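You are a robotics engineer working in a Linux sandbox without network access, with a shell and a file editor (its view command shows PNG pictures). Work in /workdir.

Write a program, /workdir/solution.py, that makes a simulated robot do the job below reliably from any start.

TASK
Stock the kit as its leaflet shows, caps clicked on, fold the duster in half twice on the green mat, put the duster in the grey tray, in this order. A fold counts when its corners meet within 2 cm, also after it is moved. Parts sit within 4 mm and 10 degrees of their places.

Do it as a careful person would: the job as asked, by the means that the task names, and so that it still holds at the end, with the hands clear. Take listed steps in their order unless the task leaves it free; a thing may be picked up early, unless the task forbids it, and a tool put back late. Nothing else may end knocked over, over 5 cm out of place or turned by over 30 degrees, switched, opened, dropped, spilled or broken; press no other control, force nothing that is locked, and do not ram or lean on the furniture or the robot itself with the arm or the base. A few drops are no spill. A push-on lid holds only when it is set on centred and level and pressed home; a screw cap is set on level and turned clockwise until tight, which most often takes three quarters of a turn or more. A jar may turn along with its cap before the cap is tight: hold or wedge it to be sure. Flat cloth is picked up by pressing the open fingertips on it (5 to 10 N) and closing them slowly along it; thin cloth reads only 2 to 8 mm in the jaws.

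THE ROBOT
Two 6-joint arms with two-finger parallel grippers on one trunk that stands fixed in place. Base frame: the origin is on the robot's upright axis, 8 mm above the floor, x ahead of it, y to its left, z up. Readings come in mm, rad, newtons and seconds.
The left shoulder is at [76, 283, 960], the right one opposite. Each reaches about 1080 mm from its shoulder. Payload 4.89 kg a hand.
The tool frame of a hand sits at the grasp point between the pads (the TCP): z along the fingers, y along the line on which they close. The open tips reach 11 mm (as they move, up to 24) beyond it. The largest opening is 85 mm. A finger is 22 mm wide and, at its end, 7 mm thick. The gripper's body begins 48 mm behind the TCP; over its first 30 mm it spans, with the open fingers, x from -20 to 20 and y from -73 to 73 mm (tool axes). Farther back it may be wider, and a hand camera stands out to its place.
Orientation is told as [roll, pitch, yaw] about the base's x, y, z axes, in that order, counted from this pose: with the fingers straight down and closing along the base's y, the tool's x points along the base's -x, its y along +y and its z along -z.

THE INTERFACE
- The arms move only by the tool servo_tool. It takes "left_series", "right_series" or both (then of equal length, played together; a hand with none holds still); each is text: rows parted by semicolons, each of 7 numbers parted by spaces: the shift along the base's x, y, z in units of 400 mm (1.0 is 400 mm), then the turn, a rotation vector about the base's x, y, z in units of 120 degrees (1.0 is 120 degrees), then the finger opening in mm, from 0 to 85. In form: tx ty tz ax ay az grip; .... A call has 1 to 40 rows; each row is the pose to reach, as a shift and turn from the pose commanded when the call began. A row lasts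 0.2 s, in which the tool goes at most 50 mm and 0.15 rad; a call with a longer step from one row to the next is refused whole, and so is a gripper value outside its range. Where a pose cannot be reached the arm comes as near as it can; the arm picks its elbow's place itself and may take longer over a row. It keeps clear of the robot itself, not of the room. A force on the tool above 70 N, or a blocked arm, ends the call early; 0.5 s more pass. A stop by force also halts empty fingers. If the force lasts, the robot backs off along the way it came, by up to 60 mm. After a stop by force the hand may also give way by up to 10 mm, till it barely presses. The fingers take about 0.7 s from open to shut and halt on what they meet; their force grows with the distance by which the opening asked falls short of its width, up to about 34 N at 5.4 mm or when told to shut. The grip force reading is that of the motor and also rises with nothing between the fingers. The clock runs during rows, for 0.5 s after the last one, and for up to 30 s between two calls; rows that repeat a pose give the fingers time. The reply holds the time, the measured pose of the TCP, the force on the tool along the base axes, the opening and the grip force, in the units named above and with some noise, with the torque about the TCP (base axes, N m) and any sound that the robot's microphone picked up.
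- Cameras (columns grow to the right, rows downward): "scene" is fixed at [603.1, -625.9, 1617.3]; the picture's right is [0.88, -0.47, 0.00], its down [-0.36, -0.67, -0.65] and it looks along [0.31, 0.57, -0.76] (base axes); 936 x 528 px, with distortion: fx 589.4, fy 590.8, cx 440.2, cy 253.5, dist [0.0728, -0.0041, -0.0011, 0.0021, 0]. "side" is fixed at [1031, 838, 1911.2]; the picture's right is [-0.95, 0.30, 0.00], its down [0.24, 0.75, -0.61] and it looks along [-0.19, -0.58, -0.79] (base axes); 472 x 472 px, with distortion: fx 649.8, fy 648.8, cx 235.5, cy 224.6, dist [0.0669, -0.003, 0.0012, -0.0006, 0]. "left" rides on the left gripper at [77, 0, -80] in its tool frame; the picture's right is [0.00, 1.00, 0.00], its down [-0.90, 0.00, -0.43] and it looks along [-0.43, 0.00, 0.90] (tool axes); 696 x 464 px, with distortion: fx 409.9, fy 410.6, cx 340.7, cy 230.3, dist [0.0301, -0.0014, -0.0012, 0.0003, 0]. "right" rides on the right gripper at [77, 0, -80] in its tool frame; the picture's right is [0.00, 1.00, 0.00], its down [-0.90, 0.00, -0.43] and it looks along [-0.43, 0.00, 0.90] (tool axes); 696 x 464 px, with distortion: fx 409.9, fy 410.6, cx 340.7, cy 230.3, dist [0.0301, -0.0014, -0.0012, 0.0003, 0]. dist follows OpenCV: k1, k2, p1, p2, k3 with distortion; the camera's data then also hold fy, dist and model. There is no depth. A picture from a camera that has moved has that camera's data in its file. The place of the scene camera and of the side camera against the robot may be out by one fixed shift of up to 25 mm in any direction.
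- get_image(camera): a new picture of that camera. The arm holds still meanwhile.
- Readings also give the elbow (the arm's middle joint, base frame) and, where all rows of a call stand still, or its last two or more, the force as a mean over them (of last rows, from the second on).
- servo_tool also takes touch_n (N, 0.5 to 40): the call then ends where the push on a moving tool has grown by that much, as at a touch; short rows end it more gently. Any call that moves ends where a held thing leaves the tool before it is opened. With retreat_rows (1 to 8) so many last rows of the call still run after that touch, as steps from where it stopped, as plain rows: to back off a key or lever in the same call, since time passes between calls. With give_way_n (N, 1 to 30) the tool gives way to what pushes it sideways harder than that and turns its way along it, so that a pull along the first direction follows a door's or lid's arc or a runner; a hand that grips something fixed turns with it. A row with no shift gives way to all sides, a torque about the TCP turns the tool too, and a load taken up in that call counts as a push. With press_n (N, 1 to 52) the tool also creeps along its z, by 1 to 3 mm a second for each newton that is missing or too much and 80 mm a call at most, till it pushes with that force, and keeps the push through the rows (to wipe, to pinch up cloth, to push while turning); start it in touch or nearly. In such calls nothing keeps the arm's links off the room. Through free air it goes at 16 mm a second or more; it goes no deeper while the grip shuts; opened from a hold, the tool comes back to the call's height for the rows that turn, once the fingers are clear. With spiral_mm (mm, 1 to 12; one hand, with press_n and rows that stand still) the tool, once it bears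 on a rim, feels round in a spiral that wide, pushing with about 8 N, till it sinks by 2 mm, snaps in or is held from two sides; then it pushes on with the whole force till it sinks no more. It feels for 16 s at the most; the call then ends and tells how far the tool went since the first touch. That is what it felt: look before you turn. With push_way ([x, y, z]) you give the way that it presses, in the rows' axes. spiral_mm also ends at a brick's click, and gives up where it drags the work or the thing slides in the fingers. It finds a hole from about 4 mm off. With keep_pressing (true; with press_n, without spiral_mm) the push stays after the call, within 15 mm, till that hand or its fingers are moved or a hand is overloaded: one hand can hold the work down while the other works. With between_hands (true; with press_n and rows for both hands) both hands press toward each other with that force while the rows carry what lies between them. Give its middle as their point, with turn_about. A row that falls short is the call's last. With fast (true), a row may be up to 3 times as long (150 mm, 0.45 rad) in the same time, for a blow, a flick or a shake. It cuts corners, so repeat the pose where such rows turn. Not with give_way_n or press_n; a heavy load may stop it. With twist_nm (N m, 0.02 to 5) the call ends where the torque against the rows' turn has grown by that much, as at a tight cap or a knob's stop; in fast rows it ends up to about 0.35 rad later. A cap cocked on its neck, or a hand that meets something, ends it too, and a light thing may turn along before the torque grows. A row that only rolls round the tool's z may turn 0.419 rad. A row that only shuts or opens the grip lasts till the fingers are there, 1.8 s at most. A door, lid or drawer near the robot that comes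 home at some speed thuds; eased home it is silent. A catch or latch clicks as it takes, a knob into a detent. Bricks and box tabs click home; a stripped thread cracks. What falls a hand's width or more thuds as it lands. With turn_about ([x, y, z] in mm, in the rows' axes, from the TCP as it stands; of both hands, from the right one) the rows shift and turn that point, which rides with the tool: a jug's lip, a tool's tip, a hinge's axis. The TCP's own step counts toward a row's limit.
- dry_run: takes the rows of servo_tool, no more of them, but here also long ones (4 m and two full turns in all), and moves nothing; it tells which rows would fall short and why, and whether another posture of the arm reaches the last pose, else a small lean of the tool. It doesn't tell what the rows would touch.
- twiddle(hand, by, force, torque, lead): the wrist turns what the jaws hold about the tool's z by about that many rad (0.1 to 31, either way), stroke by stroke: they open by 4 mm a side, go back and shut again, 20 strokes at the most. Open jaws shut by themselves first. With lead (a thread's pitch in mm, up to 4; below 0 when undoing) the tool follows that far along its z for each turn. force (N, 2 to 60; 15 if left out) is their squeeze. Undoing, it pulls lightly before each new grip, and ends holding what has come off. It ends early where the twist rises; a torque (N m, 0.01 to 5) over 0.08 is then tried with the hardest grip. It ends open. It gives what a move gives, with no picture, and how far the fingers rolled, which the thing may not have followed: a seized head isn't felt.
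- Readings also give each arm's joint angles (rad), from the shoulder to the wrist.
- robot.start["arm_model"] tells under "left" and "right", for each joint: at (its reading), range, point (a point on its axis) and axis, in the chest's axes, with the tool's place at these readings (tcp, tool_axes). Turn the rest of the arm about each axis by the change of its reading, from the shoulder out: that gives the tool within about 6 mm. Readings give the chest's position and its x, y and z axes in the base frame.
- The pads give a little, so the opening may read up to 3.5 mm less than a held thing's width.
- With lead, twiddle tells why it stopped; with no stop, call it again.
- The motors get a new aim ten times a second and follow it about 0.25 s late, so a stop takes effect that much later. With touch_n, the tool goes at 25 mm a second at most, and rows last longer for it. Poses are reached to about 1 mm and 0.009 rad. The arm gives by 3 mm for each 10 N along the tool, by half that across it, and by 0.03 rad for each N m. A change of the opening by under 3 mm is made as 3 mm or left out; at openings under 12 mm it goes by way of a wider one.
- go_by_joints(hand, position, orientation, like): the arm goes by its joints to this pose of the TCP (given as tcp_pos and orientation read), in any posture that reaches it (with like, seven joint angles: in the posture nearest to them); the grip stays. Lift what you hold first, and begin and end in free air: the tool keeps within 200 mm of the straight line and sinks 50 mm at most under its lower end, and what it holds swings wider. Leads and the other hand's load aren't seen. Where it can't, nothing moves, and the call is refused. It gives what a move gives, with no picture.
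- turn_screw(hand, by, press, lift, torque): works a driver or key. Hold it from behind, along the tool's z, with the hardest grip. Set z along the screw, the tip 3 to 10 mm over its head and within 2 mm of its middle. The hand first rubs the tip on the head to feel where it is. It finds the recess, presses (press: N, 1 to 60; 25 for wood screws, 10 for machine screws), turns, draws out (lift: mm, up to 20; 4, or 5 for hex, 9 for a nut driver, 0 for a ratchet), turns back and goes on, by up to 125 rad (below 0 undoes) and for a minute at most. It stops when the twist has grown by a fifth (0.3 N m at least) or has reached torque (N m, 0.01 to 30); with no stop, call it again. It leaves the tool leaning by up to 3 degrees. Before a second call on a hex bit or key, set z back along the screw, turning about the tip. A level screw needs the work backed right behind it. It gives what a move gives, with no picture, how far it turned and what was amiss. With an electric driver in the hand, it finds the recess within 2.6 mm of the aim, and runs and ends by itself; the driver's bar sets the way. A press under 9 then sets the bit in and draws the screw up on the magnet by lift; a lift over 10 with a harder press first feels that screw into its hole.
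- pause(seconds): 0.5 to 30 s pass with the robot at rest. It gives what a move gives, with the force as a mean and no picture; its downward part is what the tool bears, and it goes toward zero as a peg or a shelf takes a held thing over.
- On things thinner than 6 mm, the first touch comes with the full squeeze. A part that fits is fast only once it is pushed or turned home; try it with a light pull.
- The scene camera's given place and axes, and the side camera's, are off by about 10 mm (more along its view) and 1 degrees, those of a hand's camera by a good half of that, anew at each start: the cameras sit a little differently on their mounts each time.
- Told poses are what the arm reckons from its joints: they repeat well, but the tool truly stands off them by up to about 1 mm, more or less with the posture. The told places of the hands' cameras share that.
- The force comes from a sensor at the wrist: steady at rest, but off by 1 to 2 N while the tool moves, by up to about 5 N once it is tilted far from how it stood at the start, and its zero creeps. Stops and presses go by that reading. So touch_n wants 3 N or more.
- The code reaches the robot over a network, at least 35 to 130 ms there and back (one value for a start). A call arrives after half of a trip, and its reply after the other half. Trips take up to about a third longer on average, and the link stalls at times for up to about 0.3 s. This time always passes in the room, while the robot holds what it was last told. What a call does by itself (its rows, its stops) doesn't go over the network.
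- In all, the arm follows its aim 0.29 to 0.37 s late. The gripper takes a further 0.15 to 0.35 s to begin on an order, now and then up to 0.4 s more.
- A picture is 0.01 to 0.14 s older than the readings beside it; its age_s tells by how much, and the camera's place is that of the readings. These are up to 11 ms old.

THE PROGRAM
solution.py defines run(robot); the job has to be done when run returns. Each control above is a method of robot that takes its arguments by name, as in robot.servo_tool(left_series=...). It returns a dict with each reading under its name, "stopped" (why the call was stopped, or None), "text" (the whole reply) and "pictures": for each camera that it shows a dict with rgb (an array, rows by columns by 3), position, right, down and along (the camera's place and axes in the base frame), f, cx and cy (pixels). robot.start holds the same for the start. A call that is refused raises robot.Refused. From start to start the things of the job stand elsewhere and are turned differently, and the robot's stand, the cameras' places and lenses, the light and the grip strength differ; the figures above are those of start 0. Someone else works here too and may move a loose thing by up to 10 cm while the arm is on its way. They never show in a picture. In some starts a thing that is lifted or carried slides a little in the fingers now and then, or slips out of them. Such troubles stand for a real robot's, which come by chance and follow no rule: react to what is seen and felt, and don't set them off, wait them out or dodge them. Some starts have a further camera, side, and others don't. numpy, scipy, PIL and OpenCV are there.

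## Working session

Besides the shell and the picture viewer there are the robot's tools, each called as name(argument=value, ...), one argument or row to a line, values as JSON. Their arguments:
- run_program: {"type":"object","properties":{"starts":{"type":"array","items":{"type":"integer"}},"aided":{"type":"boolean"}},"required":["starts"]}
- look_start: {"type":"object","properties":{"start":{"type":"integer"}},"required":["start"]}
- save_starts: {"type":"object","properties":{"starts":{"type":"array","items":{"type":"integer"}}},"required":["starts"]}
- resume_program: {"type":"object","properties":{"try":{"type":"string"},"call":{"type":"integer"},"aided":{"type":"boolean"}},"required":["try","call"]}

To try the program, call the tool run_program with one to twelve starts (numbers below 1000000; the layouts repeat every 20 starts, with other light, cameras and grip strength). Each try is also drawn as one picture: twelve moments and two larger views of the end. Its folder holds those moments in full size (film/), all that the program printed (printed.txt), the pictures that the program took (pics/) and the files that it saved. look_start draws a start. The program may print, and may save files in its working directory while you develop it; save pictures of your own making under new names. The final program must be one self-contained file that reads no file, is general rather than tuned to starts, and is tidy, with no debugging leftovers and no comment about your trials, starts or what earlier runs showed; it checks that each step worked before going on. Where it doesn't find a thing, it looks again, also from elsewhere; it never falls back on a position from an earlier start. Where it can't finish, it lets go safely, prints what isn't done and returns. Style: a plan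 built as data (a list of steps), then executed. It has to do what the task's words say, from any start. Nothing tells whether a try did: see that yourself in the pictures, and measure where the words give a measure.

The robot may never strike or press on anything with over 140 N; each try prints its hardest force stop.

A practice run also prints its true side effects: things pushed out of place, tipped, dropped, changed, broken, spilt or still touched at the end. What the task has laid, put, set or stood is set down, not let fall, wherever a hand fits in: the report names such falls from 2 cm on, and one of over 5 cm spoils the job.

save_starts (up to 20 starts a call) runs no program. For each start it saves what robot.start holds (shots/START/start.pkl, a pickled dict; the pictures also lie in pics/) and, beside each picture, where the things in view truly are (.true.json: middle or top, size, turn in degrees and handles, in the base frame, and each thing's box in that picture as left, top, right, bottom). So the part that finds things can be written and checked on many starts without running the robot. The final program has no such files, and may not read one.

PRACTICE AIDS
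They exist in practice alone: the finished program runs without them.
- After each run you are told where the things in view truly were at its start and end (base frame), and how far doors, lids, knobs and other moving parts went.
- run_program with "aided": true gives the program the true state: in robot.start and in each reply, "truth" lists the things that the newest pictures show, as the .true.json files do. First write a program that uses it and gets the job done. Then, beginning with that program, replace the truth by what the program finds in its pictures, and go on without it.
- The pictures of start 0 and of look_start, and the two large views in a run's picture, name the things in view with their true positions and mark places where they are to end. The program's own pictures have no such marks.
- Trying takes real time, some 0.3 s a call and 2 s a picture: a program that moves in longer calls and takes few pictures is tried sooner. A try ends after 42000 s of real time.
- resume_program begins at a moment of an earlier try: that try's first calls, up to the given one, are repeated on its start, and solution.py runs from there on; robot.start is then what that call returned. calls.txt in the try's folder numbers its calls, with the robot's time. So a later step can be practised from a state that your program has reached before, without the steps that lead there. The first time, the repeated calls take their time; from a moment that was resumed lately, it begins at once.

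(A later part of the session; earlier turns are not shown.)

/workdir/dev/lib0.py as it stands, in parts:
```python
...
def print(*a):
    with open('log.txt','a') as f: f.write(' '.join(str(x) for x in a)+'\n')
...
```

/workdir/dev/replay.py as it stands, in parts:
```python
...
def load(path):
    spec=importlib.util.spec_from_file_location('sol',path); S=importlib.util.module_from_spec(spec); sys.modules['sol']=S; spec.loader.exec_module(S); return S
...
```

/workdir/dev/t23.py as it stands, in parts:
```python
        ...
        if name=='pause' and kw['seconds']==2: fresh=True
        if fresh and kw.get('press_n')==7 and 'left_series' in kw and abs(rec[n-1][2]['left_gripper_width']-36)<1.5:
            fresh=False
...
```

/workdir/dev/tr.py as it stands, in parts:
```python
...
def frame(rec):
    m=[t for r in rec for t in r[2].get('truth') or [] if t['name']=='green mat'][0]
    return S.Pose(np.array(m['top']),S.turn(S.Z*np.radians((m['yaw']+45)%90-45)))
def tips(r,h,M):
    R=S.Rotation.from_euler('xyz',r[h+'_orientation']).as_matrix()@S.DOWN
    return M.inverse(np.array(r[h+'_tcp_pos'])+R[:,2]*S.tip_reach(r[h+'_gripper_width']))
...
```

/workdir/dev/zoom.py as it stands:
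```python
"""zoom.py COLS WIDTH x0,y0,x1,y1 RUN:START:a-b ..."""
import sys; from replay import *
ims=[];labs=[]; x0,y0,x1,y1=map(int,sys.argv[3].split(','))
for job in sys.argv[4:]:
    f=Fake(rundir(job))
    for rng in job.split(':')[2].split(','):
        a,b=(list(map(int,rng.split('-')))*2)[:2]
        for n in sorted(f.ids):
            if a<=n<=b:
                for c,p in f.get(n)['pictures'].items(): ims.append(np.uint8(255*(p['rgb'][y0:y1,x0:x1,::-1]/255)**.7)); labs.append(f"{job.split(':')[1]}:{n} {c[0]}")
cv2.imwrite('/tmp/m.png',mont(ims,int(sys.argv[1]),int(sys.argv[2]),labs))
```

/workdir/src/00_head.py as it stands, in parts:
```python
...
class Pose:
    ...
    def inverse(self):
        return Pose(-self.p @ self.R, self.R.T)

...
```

```bash
cd /workdir && cat src/40_parts.py src/50_plan.py; cat dev/cs.py dev/pics.py dev/ed.py; ls; ls tries 2>/dev/null | tail -3
```

```text
# --------------------------------------------------------------------------------- the parts

@dataclass(frozen=True)
class Kind:
    """A sort of part. Its coloured body and its head are (height, radius) pairs from its foot."""
    name: str
    colour: str
    body: tuple
    head: tuple
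    keep_free: float
    sunk: float = 0

    @property
    def radius(self):
        return max(radius for _, radius in self.body)

    @property
    def barrel(self):
        return max(height for height, radius in self.body if radius > 0.8 * self.radius)

    @property
    def length(self):
        return (self.body + self.head)[-1][0]


HOLDER_FLOOR = 6
NECK = ((68, 6.2), (78, 6.2), (80, 4.1))
BRISTLES = ((88, 5), (104, 5.5))
FLASK = ((0, 15), (1.5, 16), (60, 16), (68, 8))
HANDLE = ((0, 6), (1.5, 7), (75, 7), (78, 6))
WHITE = Kind("white bottle", "white", FLASK, NECK, 38)
TEAL = Kind("teal bottle", "teal", FLASK, NECK, 38)
TUBE = Kind("swab tube", "purple", ((0, 11), (1.5, 12), (60, 12), (68, 7.7)), NECK, 38)
SOFT = Kind("red brush", "red", HANDLE, BRISTLES, 50, 22)
BRASS = Kind("yellow brush", "yellow", HANDLE, BRISTLES, 50, 22)
PEN = Kind("pen", "black", ((0, 8), (1.5, 9), (78, 9)), ((86, 5.5), (98, 1)), 50, 22)
CAP = Kind("bottle cap", "orange", ((0, 10.5), (1, 11), (16, 11), (18, 9.5)), (), 1.5)
PEN_CAP = Kind("pen cap", "blue", ((0, 9), (21, 9), (25, 7.3)), (), -1)
SOCKETS = [Kind("socket", "dark", ((0, radius),), (), 0) for radius in SOCKET_RADIUS]


@dataclass(eq=False)
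class Part:
    """A part whose pose has its origin at the foot and z toward the head."""
    kind: Kind
    pose: Pose

    @property
    def upright(self):
        return self.pose.axis[2] > 0.95

    @property
    def middle(self):
        return self.pose(Z * self.kind.barrel / 2)

    def reversed(self):
        return Part(self.kind, self.pose.turned(np.pi * self.pose.R[:, 0], self.middle))

    def body(self, sunk):
        """What shows of the body when it stands that deep in a hole, with the gap round it."""
        mouth = [(sunk, self.kind.radius + 1)] if sunk else []
        return self.pose(lathe(mouth + [ring for ring in self.kind.body if ring[0] >= sunk], 48))

    def solid(self):
        return self.pose(lathe(self.kind.body + self.kind.head))


def floor_at(kit, points):
    """The height of what a thing would rest on there: table, tray or socket block."""
    x, y, _ = np.moveaxis(kit.inverse(points), -1, 0)
    block = ROW[2] * (np.abs(x - ROW[0]) < 33)
    return kit.p[2] + (np.abs(y) < 120) * np.where(np.abs(x) < 118, TRAY_FLOOR, block)


def likeness(shots, kind, feet, axis, sunk):
    """For trial places of a part, how well its colour fills its outline and ends there."""
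    spots = [(share, angle) for share in (0, 0.25, 0.5, 0.75, 1) for angle in (0, np.pi)]
    spots += [(0, -np.pi * k / 4) for k in (1, 2, 3)]
    spots += [] if kind.head else [(1, np.pi * k / 4) for k in (1, 2, 3)]
    shares, angles = np.array(spots).T[..., None, None]
    spine = feet + axis * (sunk + shares * (kind.barrel - sunk))
    contrasts = []
    for shot in shots:
        sight = unit(spine[4] - shot.pose.p)
        across = unit(np.cross(axis, sight))
        across, along = across * np.cos(angles), np.cross(sight, across) * np.sin(angles)
        rim = spine + kind.radius * (across + along * np.abs(sight @ axis)[:, None])
        mask, outward = shot.mask(kind.colour), 2.5 * (across + along)
        rays, top = rim + outward - shot.pose.p, spine[8] - shot.pose.p
        slope = rays @ axis + 1e-9
        behind_top = norm(rays * (top @ axis / slope)[..., None] - top, axis=-1) < kind.radius + 1
        contrast = shot.at(mask, rim - outward) - shot.at(mask, rim + outward)
        contrasts.append(np.where(behind_top, np.nan, contrast))
    contrasts = np.vstack(contrasts)
    return np.nansum(contrasts, 0) / (np.isfinite(contrasts).sum(0) + 0.7 * len(spots))


def body_images(shots, part):
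    """Each picture with the mask of a part's body, less what its own head may cover."""
    head = part.pose(lathe([(part.kind.body[-1][0], 5), *part.kind.head]))
    return [(shot.rgb, np.where(shot.cover(head) & bool(part.kind.head), np.nan,
                                shot.mask(part.kind.colour))) for shot in shots]


def refine(shots, part, sunk, spread, reaches=(8, 4, 2)):
    """The part moved onto its outline in the pictures, and the share of the outline that fits."""
    solids, images = [part.pose.inverse(part.body(sunk))], body_images(shots, part)
    if part.kind.head is NECK:
        solids.append(lathe(NECK))
        images += [(shot.rgb, shot.mask("white")) for shot in shots]

    def pose_at(numbers):
        return part.pose.turned(numbers[3:] / 1000, part.middle) + numbers[:3]

    numbers, seen = fit_outlines(
        lambda numbers: [shot.project(pose_at(numbers)(solid)) for solid in solids for shot in shots],
        images, spread, reaches)
    return Part(part.kind, pose_at(numbers)), seen[:len(shots)].max()


STANDING = np.array([5, 5, 1e-3, 1e-3, 1e-3, 1e-3])
HELD = np.array([3, 3, 0.3, 60, 60, 1e-3])
LYING = np.array([5, 5, 0.3, 20, 20, 200])


def sharpen(shots, part):
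    """Refines the pose of a loose part."""
    if abs(part.pose.axis[2]) > 0.95:
        return refine(shots, part, part.kind.sunk, STANDING)
    return refine(shots, part, 0, LYING)


def spot_parts(shots, kit, kind, count, area):
    """Up to count loose parts of a kind at the given spots, standing or lying, likeliest first."""
    ground = area * LEVEL + Z * floor_at(kit, area)[:, None]
    half = kind.barrel / 2
    stances = [(Z * (half + HOLDER_FLOOR * bool(kind.sunk)), [Z], kind.sunk),
               (Z * kind.radius, toward(np.arange(0, np.pi, 3 / (half + kind.radius))), 0)]
    trials = []
    for rise, directions, sunk in stances:
        hits = np.array([shot.at(shot.mask(kind.colour), ground + rise) for shot in shots])
        middles = (ground + rise)[np.nansum(hits, 0) > 0.45 * np.isfinite(hits).sum(0) + 0.3]
        for axis in directions if len(middles) else []:
            feet, axes = middles - axis * half, np.tile(axis, (len(middles), 1))
            trials.append(np.c_[likeness(shots, kind, feet, axis, sunk), feet, axes, middles])
    trials, found = np.vstack(trials or [np.zeros((0, 10))]), []
    while len(found) < count + 3 and trials[:, 0].max(initial=0) > 0.22:
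        score, *best = trials[trials[:, 0].argmax()]
        foot, axis, middle = np.reshape(best, (3, 3))
        trials = trials[norm(trials[:, 7:] - middle, axis=1) > 1.8 * kind.radius]
        part, seen = sharpen(shots, Part(kind, Pose(foot, turn(swing(Z, axis)))))
        found.append((score * seen * (1.3 if part.upright else 1), part))
    return [part for merit, part in sorted(found, key=lambda item: -item[0])[:count] if merit > 0.2]


# ------------------------------------------------------------------------ obstacles and grasps

# The play between a part and the open fingers, and how far off their middle it may lie.
APPROACHES = [(12, 0), (6, 0), (6, -3), (6, 3)]
LEAVE_PLAY = 4


def hand_points(opening):
    """Points all over the hand and its camera, in the tool's frame."""
    housings = [((-56, -30), (-18, 18), (-122, -85)), ((62, 102), (-22, 22), (-120, -82)),
                ((38, 62), (-10, 10), (-130, -108))]
    points = [lathe([(-height, 38) for height in range(104, 243, 12)], 24)]
    for index, box in enumerate(finger_boxes(opening) + housings):
        spacing = 4 if index < 4 else 9
        grid = lattice(*(np.linspace(a, b, 2 + int(abs(b - a) / spacing)) for a, b in box))
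        points.append(grid[((grid == grid.min(0)) | (grid == grid.max(0))).any(1)])
    return np.vstack(points)


WRIST_SHELL = lathe([(-62, 0), (-57, 25), (-44, 44), (-25, 57), (0, 62)], 16)


def arm_points(hand, pose, local):
    """The hand's points at a pose, with the undersides of the wrist joints."""
    points = pose(local) - 8 * Z * (local[:, 2:] < -30)
    return np.vstack([points, *(joint + WRIST_SHELL for joint in wrist(hand, pose)[0])])


def disc(radius):
    return cv2.getStructuringElement(cv2.MORPH_ELLIPSE, (2 * radius + 1,) * 2)


def opened(mask, radius):
    """The mask without its pieces narrower than a disc."""
    return cv2.morphologyEx(mask.astype(np.uint8), cv2.MORPH_OPEN, disc(radius)) > 0


class Relief:
    """Heights over the table, in cells of 1 mm laid out along the kit's axes."""
    XS, YS = np.arange(-300, 520), np.arange(-300, 620)

    def __init__(self, frame, heights=None):
        self.frame = frame
        self.heights = np.zeros((len(self.XS), len(self.YS)), np.uint8) if heights is None else heights

    def cells(self, points):
        cells = (self.frame.inverse(points)[:, :2] - [self.XS[0], self.YS[0]]).round()
        return np.clip(cells, 0, np.subtract(self.heights.shape, 1)).astype(np.int32)

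    def footprint(self, points):
        hull = cv2.convexHull(np.ascontiguousarray(self.cells(points)[:, ::-1]))
        return cv2.fillConvexPoly(np.zeros_like(self.heights), hull, 1)

    def add(self, points):
        height = np.uint8(np.clip(points[:, 2].max() - self.frame.p[2], 0, 255))
        self.heights = np.maximum(self.heights, self.footprint(points) * height)

    def widened(self, margin):
        return Relief(self.frame, cv2.dilate(self.heights, disc(margin)))

    def depth(self, points):
        """How deep the deepest of the points lies; below zero where all are clear."""
        return np.max(self.heights[tuple(self.cells(points).T)] + self.frame.p[2] - points[:, 2])


def known_relief(kit, parts):
    """The kit and the given parts."""
    relief = Relief(kit)
    for box in (((118, 182), (-120, 120), [ROW[2]]), ((-118, -109), (-120, 120), [27]),
                ((109, 118), (-120, 120), [27]), ((-118, 118), (112, 120), [27]),
                ((-118, 118), (-120, -112), [27])):
        relief.add(kit(lattice(*box)))
    for part in parts:
        profile = part.kind.body + part.kind.head
        for piece in zip(profile) if part.upright else [profile]:
            relief.add(part.pose(lathe(piece)))
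    return relief


def clutter_relief(shots, kit, parts):
    """Other things, from where no picture shows bare table: low, large, or the leaning leaflet."""
    relief = Relief(kit)
    ground = kit(lattice(relief.XS[::2], relief.YS[::2], [0])).reshape(len(relief.XS) // 2, -1, 3)

    def views(*colours):
        return np.array([shot.at(sum(map(shot.mask, colours)), ground) for shot in shots])

    bare = views("table", "green", "pink")
    covered = np.isfinite(bare).any(0) & ~np.any([opened(view > 0.5, 1) for view in bare], 0)
    covered &= np.cumsum(np.any([opened(view > 0.9, 4) for view in bare], 0), 0) > 0
    for own in (kit(lattice([-125, 205], [-128, 126], [0])), *(part.solid() for part in parts)):
        covered &= relief.footprint(own)[::2, ::2] == 0
    low = opened(covered, 4)
    large = opened(~opened(~low, 8), 20)
    paper = large & (np.cumsum(large & opened((views("white") > 0.5).any(0), 3), 0) > 0)
    heights = np.maximum(low * 32, np.where(paper, 4 * np.cumsum(large, 0), 110 * large))
    heights = np.pad(np.minimum(heights, 255)[1:-1, 1:-1], 1).astype(np.uint8)
    relief = Relief(kit, heights.repeat(2, 0).repeat(2, 1))
    held = [part.pose.p for part in parts if part.kind.sunk and part.upright
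            and floor_at(kit, part.pose.p) == kit.p[2]]
    if len(held) > 1:
        block = lattice([-26, 26], [-23, 23], [24]) @ turn(Z * bearing(held[0] - held[-1])).T
        relief.add(np.vstack([foot + block for foot in held]))
    return relief


class Room:
    """What the left arm has to keep clear of."""

    def __init__(self, kit, parts, clutter):
        known = known_relief(kit, parts)
        self.layers = [(known.widened(margin), price)
                       for margin, price in ((0, np.inf), (2, 6), (4, 4), (8, 3), (15, 1))]
        self.layers += [(clutter.widened(margin), price) for margin, price in ((2, 15), (15, 3))]

    def price(self, pose, local):
        points = arm_points("left", pose, local)
        return sum(price for relief, price in self.layers if relief.depth(points) > 0)

    def lift_needed(self, points):
        return max(relief.depth(points) for relief, _ in self.layers) + 15


@dataclass
class Grasp:
    """A part's pose in the tool's frame, and the tool's poses where it takes and leaves it."""
    price: float = np.inf
    opening: float = OPEN
    hold: Pose = None
    take: Pose = None
    leave: Pose = None


def tool_axes(axis, pitched):
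    """The tool's axes that close level across a part, held at that pitch, and point down enough."""
    if abs(axis[2]) > 0.95:
        closing = unit(np.cross(axis, toward(np.radians(np.arange(0, 360, 6)))))
    else:
        closing = unit(np.cross(axis, [Z, -Z]))
    axes = np.stack([np.cross(closing, axis), closing, 0 * closing + axis], -1) @ pitched.T
    return axes[axes[:, 2, 2] < -0.5]


def hold_pose(kind, pitched, ups, higher):
    """Where a part sits in the fingers, so that their tips clear what it rests on at both ends."""
    tip, axis = tip_reach(2 * kind.radius), pitched[:, 2]
    corners = np.array([[-11, 0, tip], [11, 0, tip]])
    centre, along = Z * (tip - 10), kind.barrel / 2
    for up in sorted(ups, key=lambda up: abs(up @ axis)):
        above = np.max((centre - corners) @ up)
        if abs(up @ axis) < 0.95:
            centre = centre - up * max(0, above - kind.radius + 1.5)
        else:
            along = kind.keep_free + higher + above if up @ axis > 0 else kind.length - 1.5 - above
    return Pose(centre - axis * along, pitched)


def cheapest(room, axes, foot, hold, local, bound):
    """Of the tool poses with those axes that have the part at foot, the best one and its price."""
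    poses = Pose(foot - axes @ hold.p, axes)
    _, stretch, roll = wrist("left", poses)
    stretch = np.maximum(stretch, wrist("left", poses + Z * 70)[1] - 8)
    prices = 6 * np.arccos(np.minimum(-axes[:, 2, 2], 1)) ** 2 + 0.5 * np.abs(roll)
    prices += np.maximum(stretch - 770, 0) / 35
    cramped = wrist("left", poses + -75 * poses.axis)[1] < MIN_STRETCH
    prices[cramped | (stretch > MAX_STRETCH) | (np.abs(roll) > MAX_ROLL)] = np.inf
    best = np.inf, None
    for index in np.argsort(prices):
        if prices[index] >= min(best[0], bound):
            break
        pose = Pose(poses.p[index], axes[index])
        price = prices[index] + room.price(pose, local)
        best = (price, pose) if price < best[0] else best
    return best


def plan_grasp(room, part, goal, room_at_goal):
    """The grasp with the most room and least lean that brings a part to the goal."""
    best, width = Grasp(), 2 * part.kind.radius
    narrow = hand_points(width + LEAVE_PLAY)
    for higher, (play, aside) in product((0, 5, 10) if part.kind.head else (0,), APPROACHES):
        wide, surcharge = hand_points(width + play), (higher + 12 - play) / 3 + 2 * abs(aside)
        for pitch in sorted(np.radians(np.arange(-180, 180, 5)), key=abs):
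            pitched = turn(Y * (np.pi - pitch))
            takes, leaves = tool_axes(part.pose.axis, pitched), tool_axes(goal.axis, pitched)
            if not (len(takes) and len(leaves)):
                continue
            hold = hold_pose(part.kind, pitched, [takes[0, 2], leaves[0, 2]], higher)
            bound = best.price - surcharge
            first, take = cheapest(room, takes, part.pose.p, hold + Y * aside, wide, bound)
            if first < bound:
                second, leave = cheapest(room_at_goal, leaves, goal.p, hold, narrow, bound - first)
                if first + second < bound:
                    best = Grasp(first + second + surcharge, width + play, hold, take, leave)
    return best


"""cs.py RUN: compact cloth summary"""
import sys,glob,re,numpy as np
for run in sys.argv[1:]:
  for d in sorted(glob.glob(f'/workdir/runs/{run}_*'),key=lambda d:int(d.split('start')[1])):
    out=[d.split('/')[-1].replace('_start',':')]
    for l in open(d+'/log.txt'):
        w=l.split()
        if not w: continue
        if w[0]=='pinch': out.append(w[3])
        elif w[0]=='wad': out.append(f'({w[3]})')
        elif w[0]=='insp' and 'own' in l:
            C=np.array(eval(w[3])); top=w[w.index('top')+1]; al=int(w[w.index('all')+1])
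            out.append(f'#{w[1]}[x{C[2,0]},{C[3,0]} d{C[1,0]-C[2,0]},{C[0,0]-C[3,0]} t{top}]' if al>250 else f"#{w[1]}[={al}= x{','.join(map(str,C[1:,0]-C[0,0]))} y{','.join(map(str,C[1:,1]-C[0,1]))} t{top}]")
        elif w[0] in('FAIL','SETBACK','note'): out.append(' '.join(w[:2]) if w[0]=='FAIL' else l[:70].strip())
        elif 'Setback:' in l or 'Error' in l or 'Refused' in l: out.append(l[:90].strip())
    print(*out)
"""pics.py COLS WIDTH RUN:START:from-to ... -> /tmp/m.png of the pictures taken in those calls"""
import sys; from replay import *
ims=[];labs=[]
for job in sys.argv[3:]:
    f=Fake(rundir(job))
    for rng in job.split(':')[2].split(','):
        a,b=(list(map(int,rng.split('-')))*2)[:2]
        for n in sorted(f.ids):
            if a<=n<=b:
                for c,p in f.get(n)['pictures'].items(): ims.append(p['rgb'][...,::-1]); labs.append(f"{job.split(':')[1]}:{n} {c[0]}")
cv2.imwrite('/tmp/m.png',mont(ims,int(sys.argv[1]),int(sys.argv[2]),labs))
def sub(f,a,b):
    import glob
    f=glob.glob(f'/workdir/src/{f}*')[0] if f[0].isdigit() else f
    s=open(f).read(); assert s.count(a)==1,(f,a,s.count(a)); open(f,'w').write(s.replace(a,b))
def cut(f,a,z,b):
    import glob
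    f=glob.glob(f'/workdir/src/{f}*')[0] if f[0].isdigit() else f
    s=open(f).read(); assert s.count(a)==1,(f,a,s.count(a)); i=s.index(a); j=s.index(z,i+len(a)) if z else len(s); open(f,'w').write(s[:i]+b+s[j:])
__pycache__
dev
pics
runs
shots
solution.py
src
start0
v
```

```bash
cd /workdir/dev && python3 cs.py 043; cat ../runs/043_start18/log.txt | cut -c1-220; ls ../runs/043_start18/pics | tr '\n' ' '; cat tr.py calls.py
```

```text
043:0 2.7 3.1 #64[x-203,-201 d4,1 t11] note p 13.25 4.0 4.0 #95[=8= x-1,2,3 y-6,-7,-7 t14] (6.3) (6.7) 4.4 4.0 #125[=17= x-8,-1,-1 y13,-1,0 t23]
043:5 2.7 2.7 #64[x-206,-203 d2,2 t13] note p 10.5 3.6 2.0 #96[=12= x-3,1,-2 y-9,-11,-9 t26] (6.8) 4.8 3.6 #123[=5= x-2,0,-1 y0,-2,0 t25]
043:10 2.7 2.7 #64[x-203,-202 d24,4 t29] note p 16.125 3.6 (6.9) 6.9 #95[=10= x1,-4,1 y-3,-9,-9 t22] 2.7 3.9 #119[=40= x-17,-1,3 y29,-6,-6 t26]
043:15 2.4 2.7 #64[x-202,-190 d4,-12 t17] note p 10.5 4.9 (7.6) 7.6 #95[=13= x-1,-1,9 y-8,-11,-9 t19] (7.3) (6.5) (8.4) 5.9 4.3 #128[=8= x0,1,7 y-2,-3,-4 t21]
043:17 2.8 2.8 #64[x-199,-202 d1,5 t13] note p 10.0 3.6 (6.8) 6.8 #96[=9= x1,-2,4 y-6,-8,-5 t17] 4.8 4.0 #120[=6= x2,1,3 y-3,-4,-2 t22]
043:18 2.6 2.6 #64[x-202,-202 d-7,6 t21] note p 16.0 2.3 (6.9) 6.9 #96[=80= x16,57,65 y-3,-55,-41 t37] 2.3 1.3 FAIL 112 <run_path>.Setback: the duster has slipped out
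cal right [522.22 319.2  742.92] [-2.29 -0.6   1.51 -0.83 -8.34 -9.13] [1.07 1.03 1.03] [ 0.22  0.2  -1.08] 0.5
cal left [522.41 318.63 743.8 ] [-0.6  -2.    0.1  -5.54  7.66 -0.52] [1.1  1.06 1.06] [ 0.41 -0.37 -0.2 ] 0.6
find 31 [-0.3 -0.4 -0.2] 412 321 own [[-189,140,2],[-129,-182,1],[199,-107,1],[142,188,1]] f1 334 336 all 460 top 26 open 0.96 sides [324,334,297,331] err [[2,-2],[1,2],[-1,2],[-2,-2]]
 pinch 37 left 2.6 [-159.  132.    0.]
 pinch 43 right 2.6 [-103. -165.    0.]
insp 64 own [[-196,205,3],[-209,-128,2],[-202,-128,1],[-202,201,1]] f1 7 7 all 333 top 21 open 0.5 sides [327,158,335,159] err [[3,-1],[0,1],[0,-6],[0,-2]]
note p 16.0
 pinch 71 left 2.3 [-202.   36.    0.]
  wad 81 right 6.9
 pinch 81 right 6.9 [-50.  31.   0.]
insp 96 own [[-157,26,1],[-141,23,10],[-100,-29,11],[-92,-15,1]] f1 77 67 all 80 top 37 open 0.28 sides [223,124,158,161] err [[1,0],[3,-4],[1,-3],[0,1]]
 pinch 103 left 2.3 [-140.  160.    0.]
 pinch 110 right 1.3 [ -7. 159.   0.]
FAIL 112 ~~~~~~^^^^^
  File "solution.py", line 1454, in stow
    self.carry([*course(spine, (15, 25)), *course(lane, (-130, 55), (-50, 55), (25, 30), (52, 14))], 12)
    ~~~~~~~~~~^^^^^^^^^^^^^^^^^^^^^^^^^^^^^^^^^^^^^^^^^^^^^^^^^^^^^^^^^^^^^^^^^^^^^^^^^^^^^^^^^^^^^^^^^^
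  File "solution.py", line 1342, in carry
    raise Setback("the duster has slipped out")
<run_path>.Setback: the duster has slipped out
 t=237.5 p=[432.1, 360.8, 785.5] F=[0.5, -0.8, 0.1] w=2.3 gf=35.5  t=237.5 p=[570.7, 376.0, 785.6] F=[-0.5, -0.1, 0.0] w=0.7 gf=0.2 
000_left.json 000_left.png 000_right.json 000_right.png 000_scene.json 000_scene.png 000_side.json 000_side.png 005_left.json 005_left.png 010_right.json 010_right.png 014_right.json 014_right.png 017_right.json 017_right.png 022_left.json 022_left.png 026_left.json 026_left.png 030_left.json 030_left.png 035_right.json 035_right.png 038_right.json 038_right.png 042_left.json 042_left.png 049_right.json 049_right.png 062_left.json 062_left.png 064_right.json 064_right.png 078_right.json 078_right.png 081_right.json 081_right.png 086_left.json 086_left.png 094_left.json 094_left.png 099_right.json 099_right.png 106_left.json 106_left.png 117_right.json 117_right.png 120_right.json 120_right.png 125_left.json 125_left.png 133_right.json 133_right.png 140_left.json 140_left.png 141_right.json 141_right.png 142_scene.json 142_scene.png """tr.py RUN:START:a-b : tips and true corners in the mat frame"""
import sys; from replay import *
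S=load('/workdir/solution.py')
def frame(rec):
    m=[t for r in rec for t in r[2].get('truth') or [] if t['name']=='green mat'][0]
    return S.Pose(np.array(m['top']),S.turn(S.Z*np.radians((m['yaw']+45)%90-45)))
def tips(r,h,M):
    R=S.Rotation.from_euler('xyz',r[h+'_orientation']).as_matrix()@S.DOWN
    return M.inverse(np.array(r[h+'_tcp_pos'])+R[:,2]*S.tip_reach(r[h+'_gripper_width']))
f=lambda v:','.join(f'{x:.0f}' for x in v)
if __name__=='__main__':
  for job in sys.argv[1:]:
    rec=pickle.load(open(rundir(job)+'/rec.pkl','rb')); print(job); M=frame(rec)
    for rng in job.split(':')[2].split(','):
      a,b=(list(map(int,rng.split('-')))*2)[:2]
      for n in range(a,min(b+1,len(rec))):
        name,kw,r=rec[n]
        if name=='get_image' or (name=='pause' and kw['seconds']<1) or kw.get('touch_n'): continue
        t=[t for t in r.get('truth') or [] if t['name']=='duster']
        print(n,name[0],*(f"{h[0]} {f(tips(r,h,M))} w{r[h+'_gripper_width']}" for h in ('left','right') if h+'_series' in kw),'|',*([f(c) for c in M.inverse(t[0]['own_corners'])] if t else ''))
import sys; from replay import *
for job in sys.argv[1:]:
    rec=pickle.load(open(rundir(job)+'/rec.pkl','rb')); print(job)
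    for rng in job.split(':')[2].split(','):
      a,b=(list(map(int,rng.split('-')))*2)[:2]
      for n in range(a,min(b+1,len(rec))):
        name,kw,r=rec[n]
        if name!='servo_tool': continue
        print(n,r['time_s'],{k:v for k,v in kw.items() if k.endswith('_n') or 'spiral' in k} or '',*(f"{h[0]}{kw[h+'_series'].count(';')+1} {r[h+'_tcp_pos']} F{r[h+'_ft_force']} w{r[h+'_gripper_width']}".replace(', ',',') for h in ('left','right') if h+'_series' in kw),(r['stopped'] or '')[:32])
```

```bash
cd /workdir/dev && python3 tr.py 043:18:44-66 043:10:44-66 043:0:44-66; python3 pics.py 4 480 043:18:50-64 043:10:50-64 043:0:50-64
```

```text
043:18:44-66
44 s l -137,187,307 w2.6 r -136,-118,305 w2.6 | -142,201,292 -141,-130,291 -167,-126,12 -156,199,14
45 s l -236,188,306 w2.6 r -236,-119,306 w2.6 | -241,201,292 -241,-130,293 -243,-128,12 -240,198,14
46 p | -241,201,292 -241,-130,293 -237,-128,12 -234,198,14
47 s l -130,187,68 w2.6 r -130,-119,68 w2.6 | -136,201,53 -135,-129,54 -202,-129,1 -201,200,1
52 s l -156,188,8 w2.6 r -154,-117,8 w2.6 | -171,201,2 -167,-127,3 -202,-129,1 -200,201,1
54 s l -178,193,3 w44.9 | -196,204,4 -167,-127,3 -202,-129,1 -202,200,1
56 s r -175,-122,3 w43.9 | -196,204,4 -208,-132,2 -203,-129,1 -202,200,1
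57 s l -179,237,156 w44.6 r -177,-168,154 w43.6 | -196,204,3 -210,-129,2 -203,-129,1 -202,200,1
58 s l -92,597,293 w44.6 | -196,204,3 -210,-129,2 -203,-129,1 -202,200,1
59 s r -170,34,276 w84.8 | -196,204,3 -210,-129,2 -203,-129,1 -202,200,1
62 s r -31,36,276 w84.8 | -196,204,3 -210,-129,2 -203,-129,1 -202,200,1
65 s r -265,-489,304 w84.8 | -196,204,3 -210,-129,2 -203,-129,1 -202,200,1
66 s l -165,35,60 w36.3 | -196,204,3 -210,-129,2 -203,-129,1 -202,200,1
043:10:44-66
44 s l -137,188,306 w2.7 r -138,-118,305 w2.7 | -142,201,291 -143,-129,291 -176,-125,13 -151,196,13
45 s l -239,187,307 w2.7 r -237,-118,307 w2.7 | -243,201,292 -242,-129,293 -243,-127,12 -239,200,14
46 p | -243,201,293 -242,-129,293 -239,-126,12 -236,200,14
47 s l -131,188,68 w2.7 r -132,-118,68 w2.7 | -136,201,53 -136,-128,54 -205,-127,1 -202,201,1
52 s l -158,189,8 w2.7 r -157,-117,10 w2.7 | -172,202,2 -170,-127,3 -205,-127,1 -202,201,1
54 s l -180,194,3 w44.7 | -201,205,3 -170,-127,3 -205,-127,1 -204,201,1
56 s r -179,-121,4 w44.1 | -200,206,3 -177,-129,2 -205,-127,1 -203,201,1
57 s l -179,239,156 w44.7 r -180,-168,156 w44.1 | -200,205,3 -180,-128,4 -205,-127,1 -203,201,1
58 s l -437,921,293 w44.7 | -200,205,3 -180,-128,4 -205,-127,1 -203,201,1
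59 s r -173,36,276 w85.2 | -200,205,3 -180,-128,4 -205,-127,1 -203,201,1
62 s r -32,37,276 w85.2 | -200,205,3 -180,-128,4 -205,-127,1 -203,201,1
65 s r -207,-155,304 w85.2 | -200,205,3 -180,-128,4 -205,-127,1 -203,201,1
66 s l -162,38,60 w36.9 | -200,205,3 -180,-128,4 -205,-127,1 -203,201,1
043:0:44-66
44 s l -139,187,305 w2.7 r -137,-117,301 w2.7 | -143,199,291 -141,-129,286 -130,-124,6 -134,201,14
45 s l -238,187,306 w2.7 r -237,-118,306 w2.7 | -242,197,291 -241,-130,292 -247,-130,11 -245,196,14
46 p | -242,198,291 -241,-130,292 -236,-129,11 -233,196,14
47 s l -133,188,68 w2.7 r -132,-117,68 w2.7 | -137,199,53 -135,-129,53 -204,-129,1 -202,199,1
52 s l -158,187,7 w2.7 r -156,-118,7 w2.7 | -173,198,3 -170,-130,3 -202,-131,1 -202,199,1
54 s l -180,192,3 w43.7 | -203,202,1 -170,-130,3 -202,-131,1 -204,198,1
56 s r -178,-123,2 w44.1 | -203,202,2 -199,-134,2 -202,-131,1 -204,198,1
57 s l -181,237,155 w43.7 r -179,-169,153 w43.7 | -203,202,3 -199,-134,2 -203,-131,1 -204,199,1
58 s l -381,803,311 w43.7 | -203,202,3 -199,-134,2 -203,-131,1 -204,199,1
59 s r -173,34,276 w85.3 | -203,202,3 -199,-134,2 -203,-131,1 -204,199,1
62 s r -34,36,277 w85.3 | -203,202,3 -199,-134,2 -203,-131,1 -204,199,1
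65 s r -397,-295,322 w85.3 | -203,202,3 -199,-134,2 -203,-131,1 -204,199,1
66 s l -162,35,60 w35.7 | -203,202,3 -199,-134,2 -203,-131,1 -204,199,1
```

View /tmp/m.png

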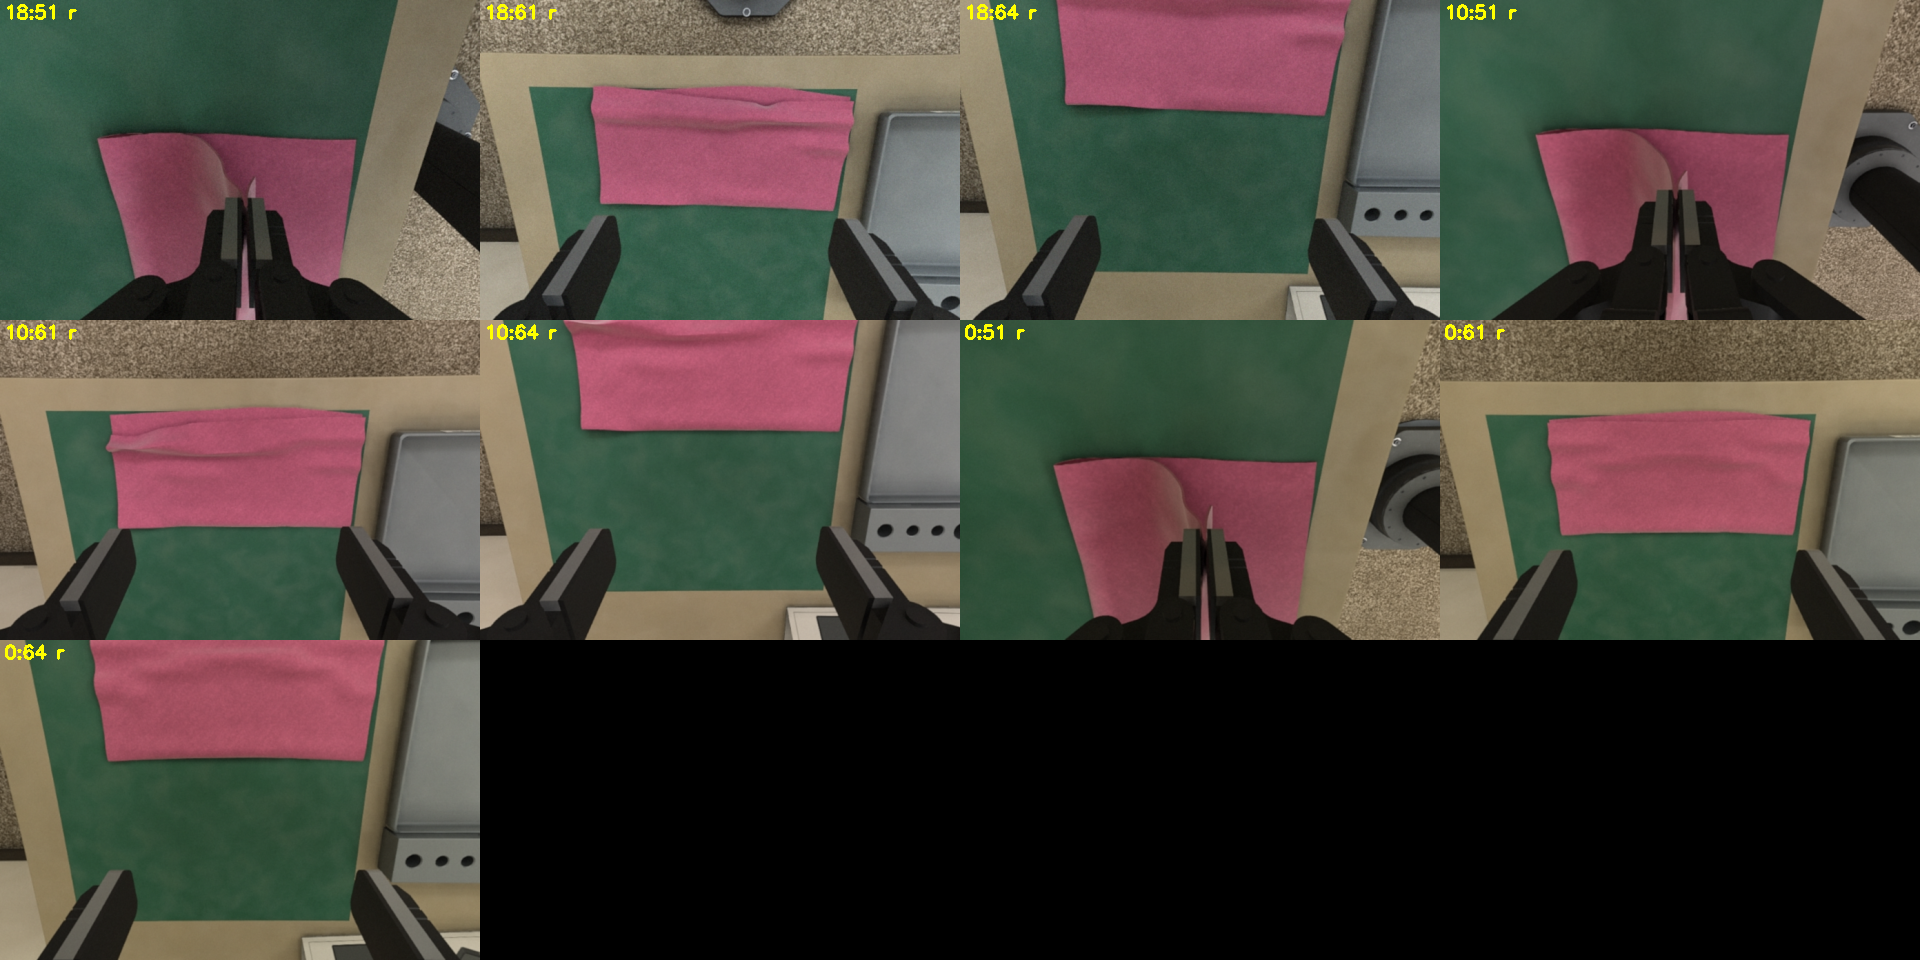

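```bash
cd /workdir/dev && python3 zoom.py 2 900 140,100,560,330 043:18:61 043:10:61 043:15:61 043:5:61; cp /tmp/m.png /tmp/m1.png; python3 pics.py 3 600 043:18:65-84
```

```text
(no output)
```

View /tmp/m1.png

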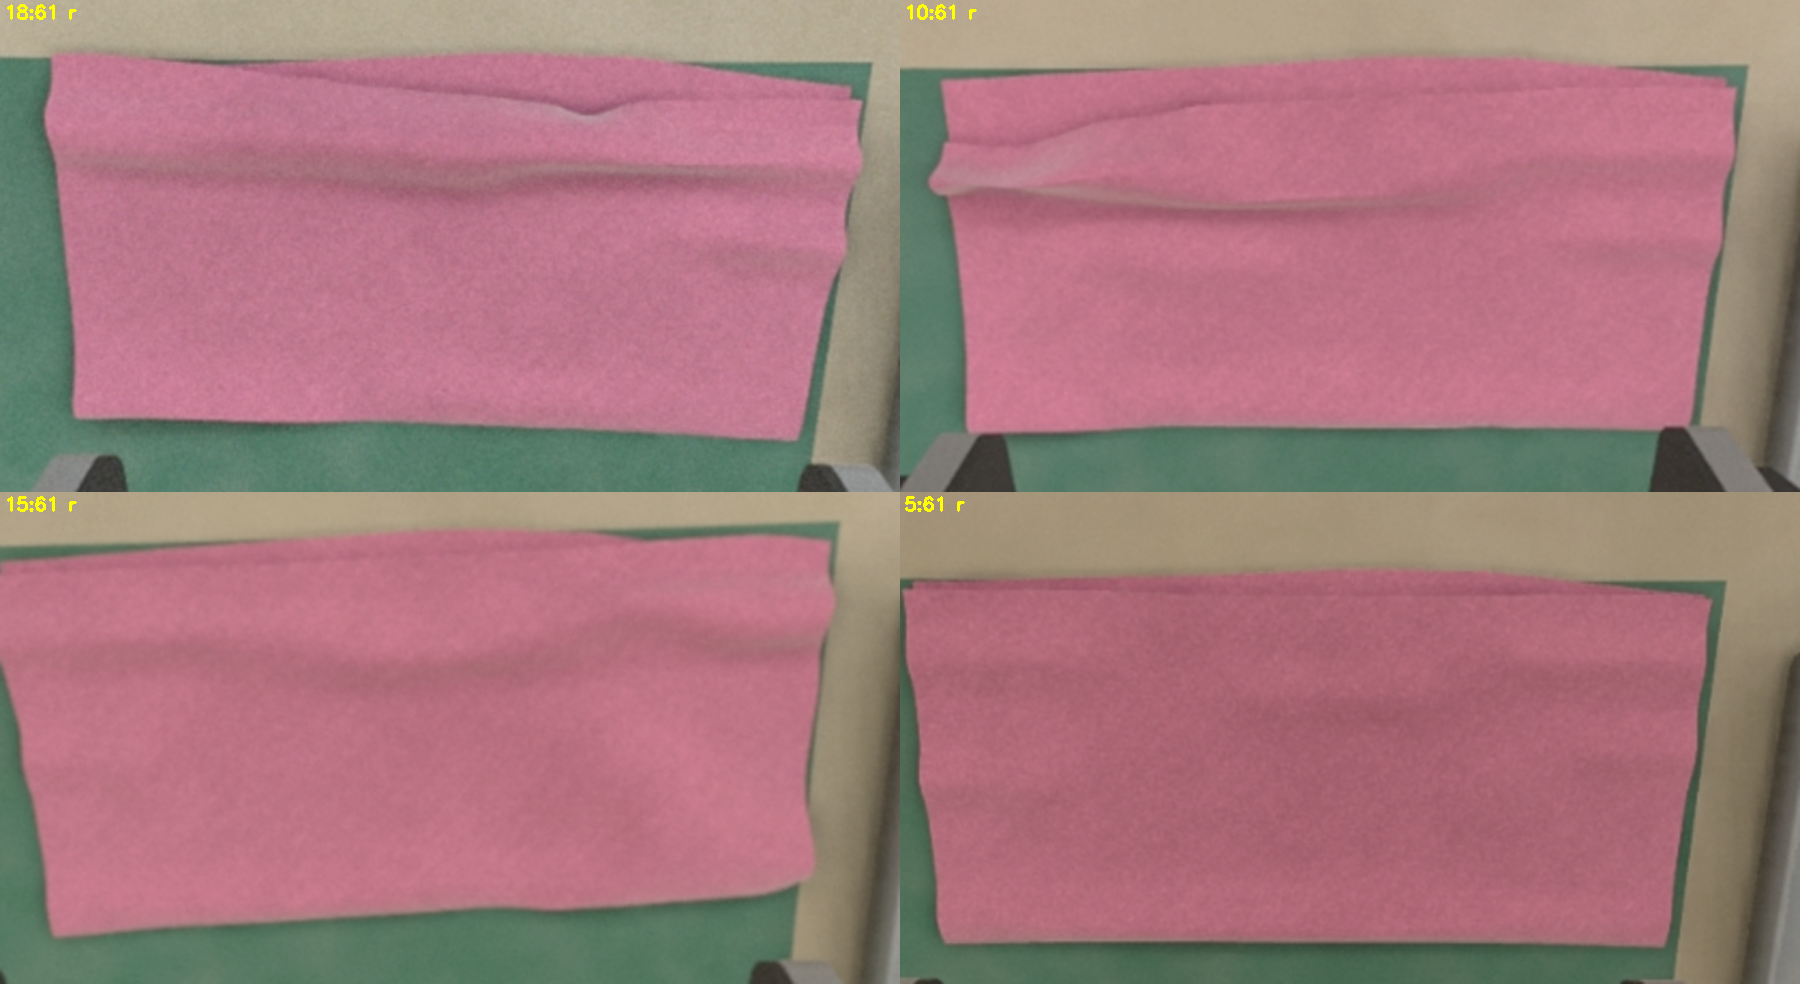

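View /tmp/m.png

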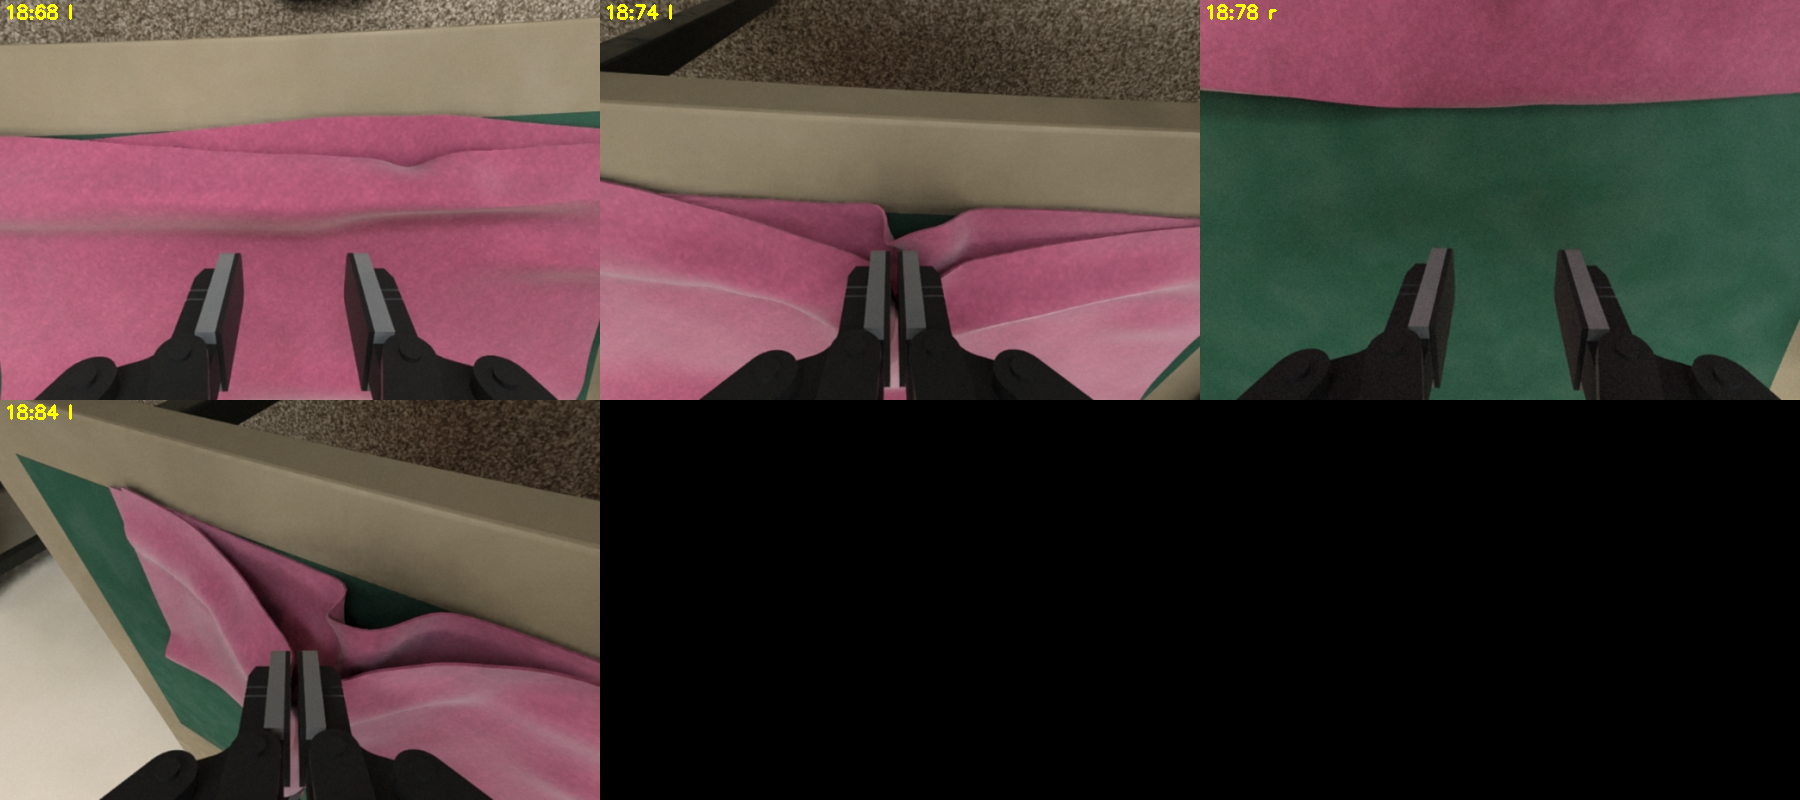

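```bash
cd /workdir/dev && cat > t24.py <<'E'
import sys,glob; from tr import *
for run in sys.argv[1:]:
  for d in sorted(glob.glob(f'/workdir/runs/{run}_*'),key=lambda d:int(d.split('start')[1])):
    rec=pickle.load(open(d+'/rec.pkl','rb')); M=frame(rec); out=[d.split('/')[-1].replace('_start',':')]
    for n,(name,kw,r) in enumerate(rec):
        if kw.get('press_n')==4 and n<62:
            h='left' if 'left_series' in kw else 'right'
            R=S.Rotation.from_euler('xyz',r[h+'_orientation']).as_matrix()@S.DOWN; ax=M.R.T@R[:,2]
            c=lambda r:M.inverse([t for t in r['truth'] if t['name']=='duster'][0]['own_corners'])[0 if h=='left' else 1]
            try: out.append(f"{h[0]} ax {ax[0]:.2f},{ax[1]:.2f} flap {tips(rec[n-1][2],h,M)[0]-c(rec[n-1][2])[0]:.0f} z0 {tips(rec[n-1][2],h,M)[2]:.1f} F0 {rec[n-1][2][h+'_ft_force'][2]:.0f} z1 {tips(r,h,M)[2]:.1f} F1 {r[h+'_ft_force'][2]:.0f} moved {c(rec[n-1][2])[0]-c(r)[0]:.0f} |")
            except Exception as e: out.append('?')
    print(*out)
E
python3 t24.py 040 041 042 043
```

```text
040:1 l ax 0.01,-0.00 flap 14 z0 2.4 F0 1 z1 1.8 F1 4 moved 28 | r ax 0.00,0.00 flap 14 z0 2.5 F0 2 z1 2.0 F1 3 moved 29 |
040:9 l ax 0.00,0.00 flap 14 z0 2.6 F0 2 z1 2.3 F1 3 moved 31 | r ax 0.01,-0.00 flap 14 z0 2.6 F0 2 z1 2.4 F1 2 moved 30 |
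040:13 l ax 0.01,0.00 flap 14 z0 1.9 F0 2 z1 1.4 F1 4 moved 27 | r ax 0.01,0.00 flap 14 z0 2.0 F0 2 z1 1.3 F1 4 moved 29 |
040:15 l ax 0.01,-0.01 flap 14 z0 2.3 F0 1 z1 1.5 F1 4 moved 29 | r ax 0.01,0.00 flap 13 z0 3.6 F0 2 z1 2.8 F1 4 moved 29 |
041:0 l ax 0.00,-0.00 flap 14 z0 3.0 F0 2 z1 2.4 F1 3 moved 27 | r ax 0.01,0.00 flap 14 z0 4.1 F0 2 z1 2.5 F1 4 moved 41 |
041:5 l ax -0.00,-0.00 flap 13 z0 3.2 F0 2 z1 2.8 F1 2 moved 28 | r ax 0.01,0.00 flap 16 z0 3.5 F0 2 z1 3.1 F1 4 moved 30 |
041:10 l ax 0.00,0.01 flap 15 z0 3.3 F0 2 z1 2.9 F1 4 moved 27 | r ax 0.00,0.00 flap 14 z0 7.6 F0 -0 z1 2.7 F1 2 moved 17 |
041:15 l ax 0.00,0.00 flap 14 z0 2.2 F0 1 z1 1.5 F1 2 moved 31 | r ax 0.01,-0.00 flap 13 z0 3.5 F0 2 z1 3.0 F1 4 moved 29 |
041:17 l ax 0.01,-0.00 flap 14 z0 2.8 F0 2 z1 2.5 F1 3 moved 31 | r ax 0.01,-0.00 flap 14 z0 3.1 F0 2 z1 2.8 F1 3 moved 32 |
041:18 l ax 0.00,0.00 flap 14 z0 3.1 F0 3 z1 2.7 F1 4 moved 28 | r ax 0.00,0.00 flap 14 z0 2.5 F0 3 z1 2.7 F1 3 moved 28 |
042:0 l ax 0.00,-0.01 flap 14 z0 3.1 F0 2 z1 2.5 F1 3 moved 31 | r ax 0.00,0.01 flap 14 z0 2.9 F0 1 z1 2.3 F1 3 moved 30 |
042:5 l ax 0.01,0.00 flap 13 z0 3.0 F0 1 z1 2.8 F1 2 moved 31 | r ax 0.01,0.00 flap 15 z0 3.4 F0 2 z1 3.3 F1 2 moved 32 |
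042:10 l ax 0.00,-0.00 flap 15 z0 3.6 F0 2 z1 2.8 F1 4 moved 27 | r ax 0.01,-0.00 flap 13 z0 9.2 F0 0 z1 4.2 F1 1 moved 6 |
042:15 l ax 0.01,0.00 flap 13 z0 2.5 F0 1 z1 1.8 F1 3 moved 27 | r ax 0.01,0.00 flap 13 z0 3.6 F0 2 z1 3.4 F1 3 moved 29 |
042:17 l ax 0.00,-0.01 flap 14 z0 2.9 F0 2 z1 2.0 F1 6 moved 31 | r ax 0.01,-0.00 flap 15 z0 3.2 F0 2 z1 2.5 F1 4 moved 29 |
042:18 l ax -0.00,0.00 flap 14 z0 3.0 F0 3 z1 2.9 F1 3 moved 26 | r ax 0.01,0.00 flap 14 z0 4.5 F0 2 z1 2.5 F1 5 moved 40 |
043:0 l ax 0.01,-0.00 flap 13 z0 3.0 F0 2 z1 2.5 F1 3 moved 31 | r ax 0.00,0.00 flap 14 z0 3.1 F0 1 z1 2.1 F1 6 moved 29 |
043:5 l ax 0.00,-0.00 flap 14 z0 3.2 F0 2 z1 2.8 F1 4 moved 31 | r ax 0.00,0.00 flap 15 z0 3.5 F0 2 z1 3.1 F1 3 moved 32 |
043:10 l ax 0.00,0.00 flap 14 z0 3.7 F0 1 z1 3.0 F1 3 moved 29 | r ax -0.00,-0.00 flap 13 z0 9.5 F0 3 z1 4.0 F1 1 moved 8 |
043:15 l ax 0.00,-0.01 flap 15 z0 3.2 F0 2 z1 1.7 F1 2 moved 38 | r ax 0.00,0.00 flap 14 z0 3.6 F0 2 z1 2.9 F1 3 moved 29 |
043:17 l ax 0.00,0.00 flap 15 z0 3.0 F0 2 z1 2.0 F1 5 moved 29 | r ax 0.00,-0.01 flap 14 z0 3.0 F0 2 z1 2.8 F1 2 moved 33 |
043:18 l ax 0.00,0.00 flap 15 z0 3.0 F0 2 z1 2.6 F1 3 moved 25 | r ax 0.00,-0.00 flap 14 z0 4.4 F0 3 z1 2.8 F1 3 moved 41 |
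```

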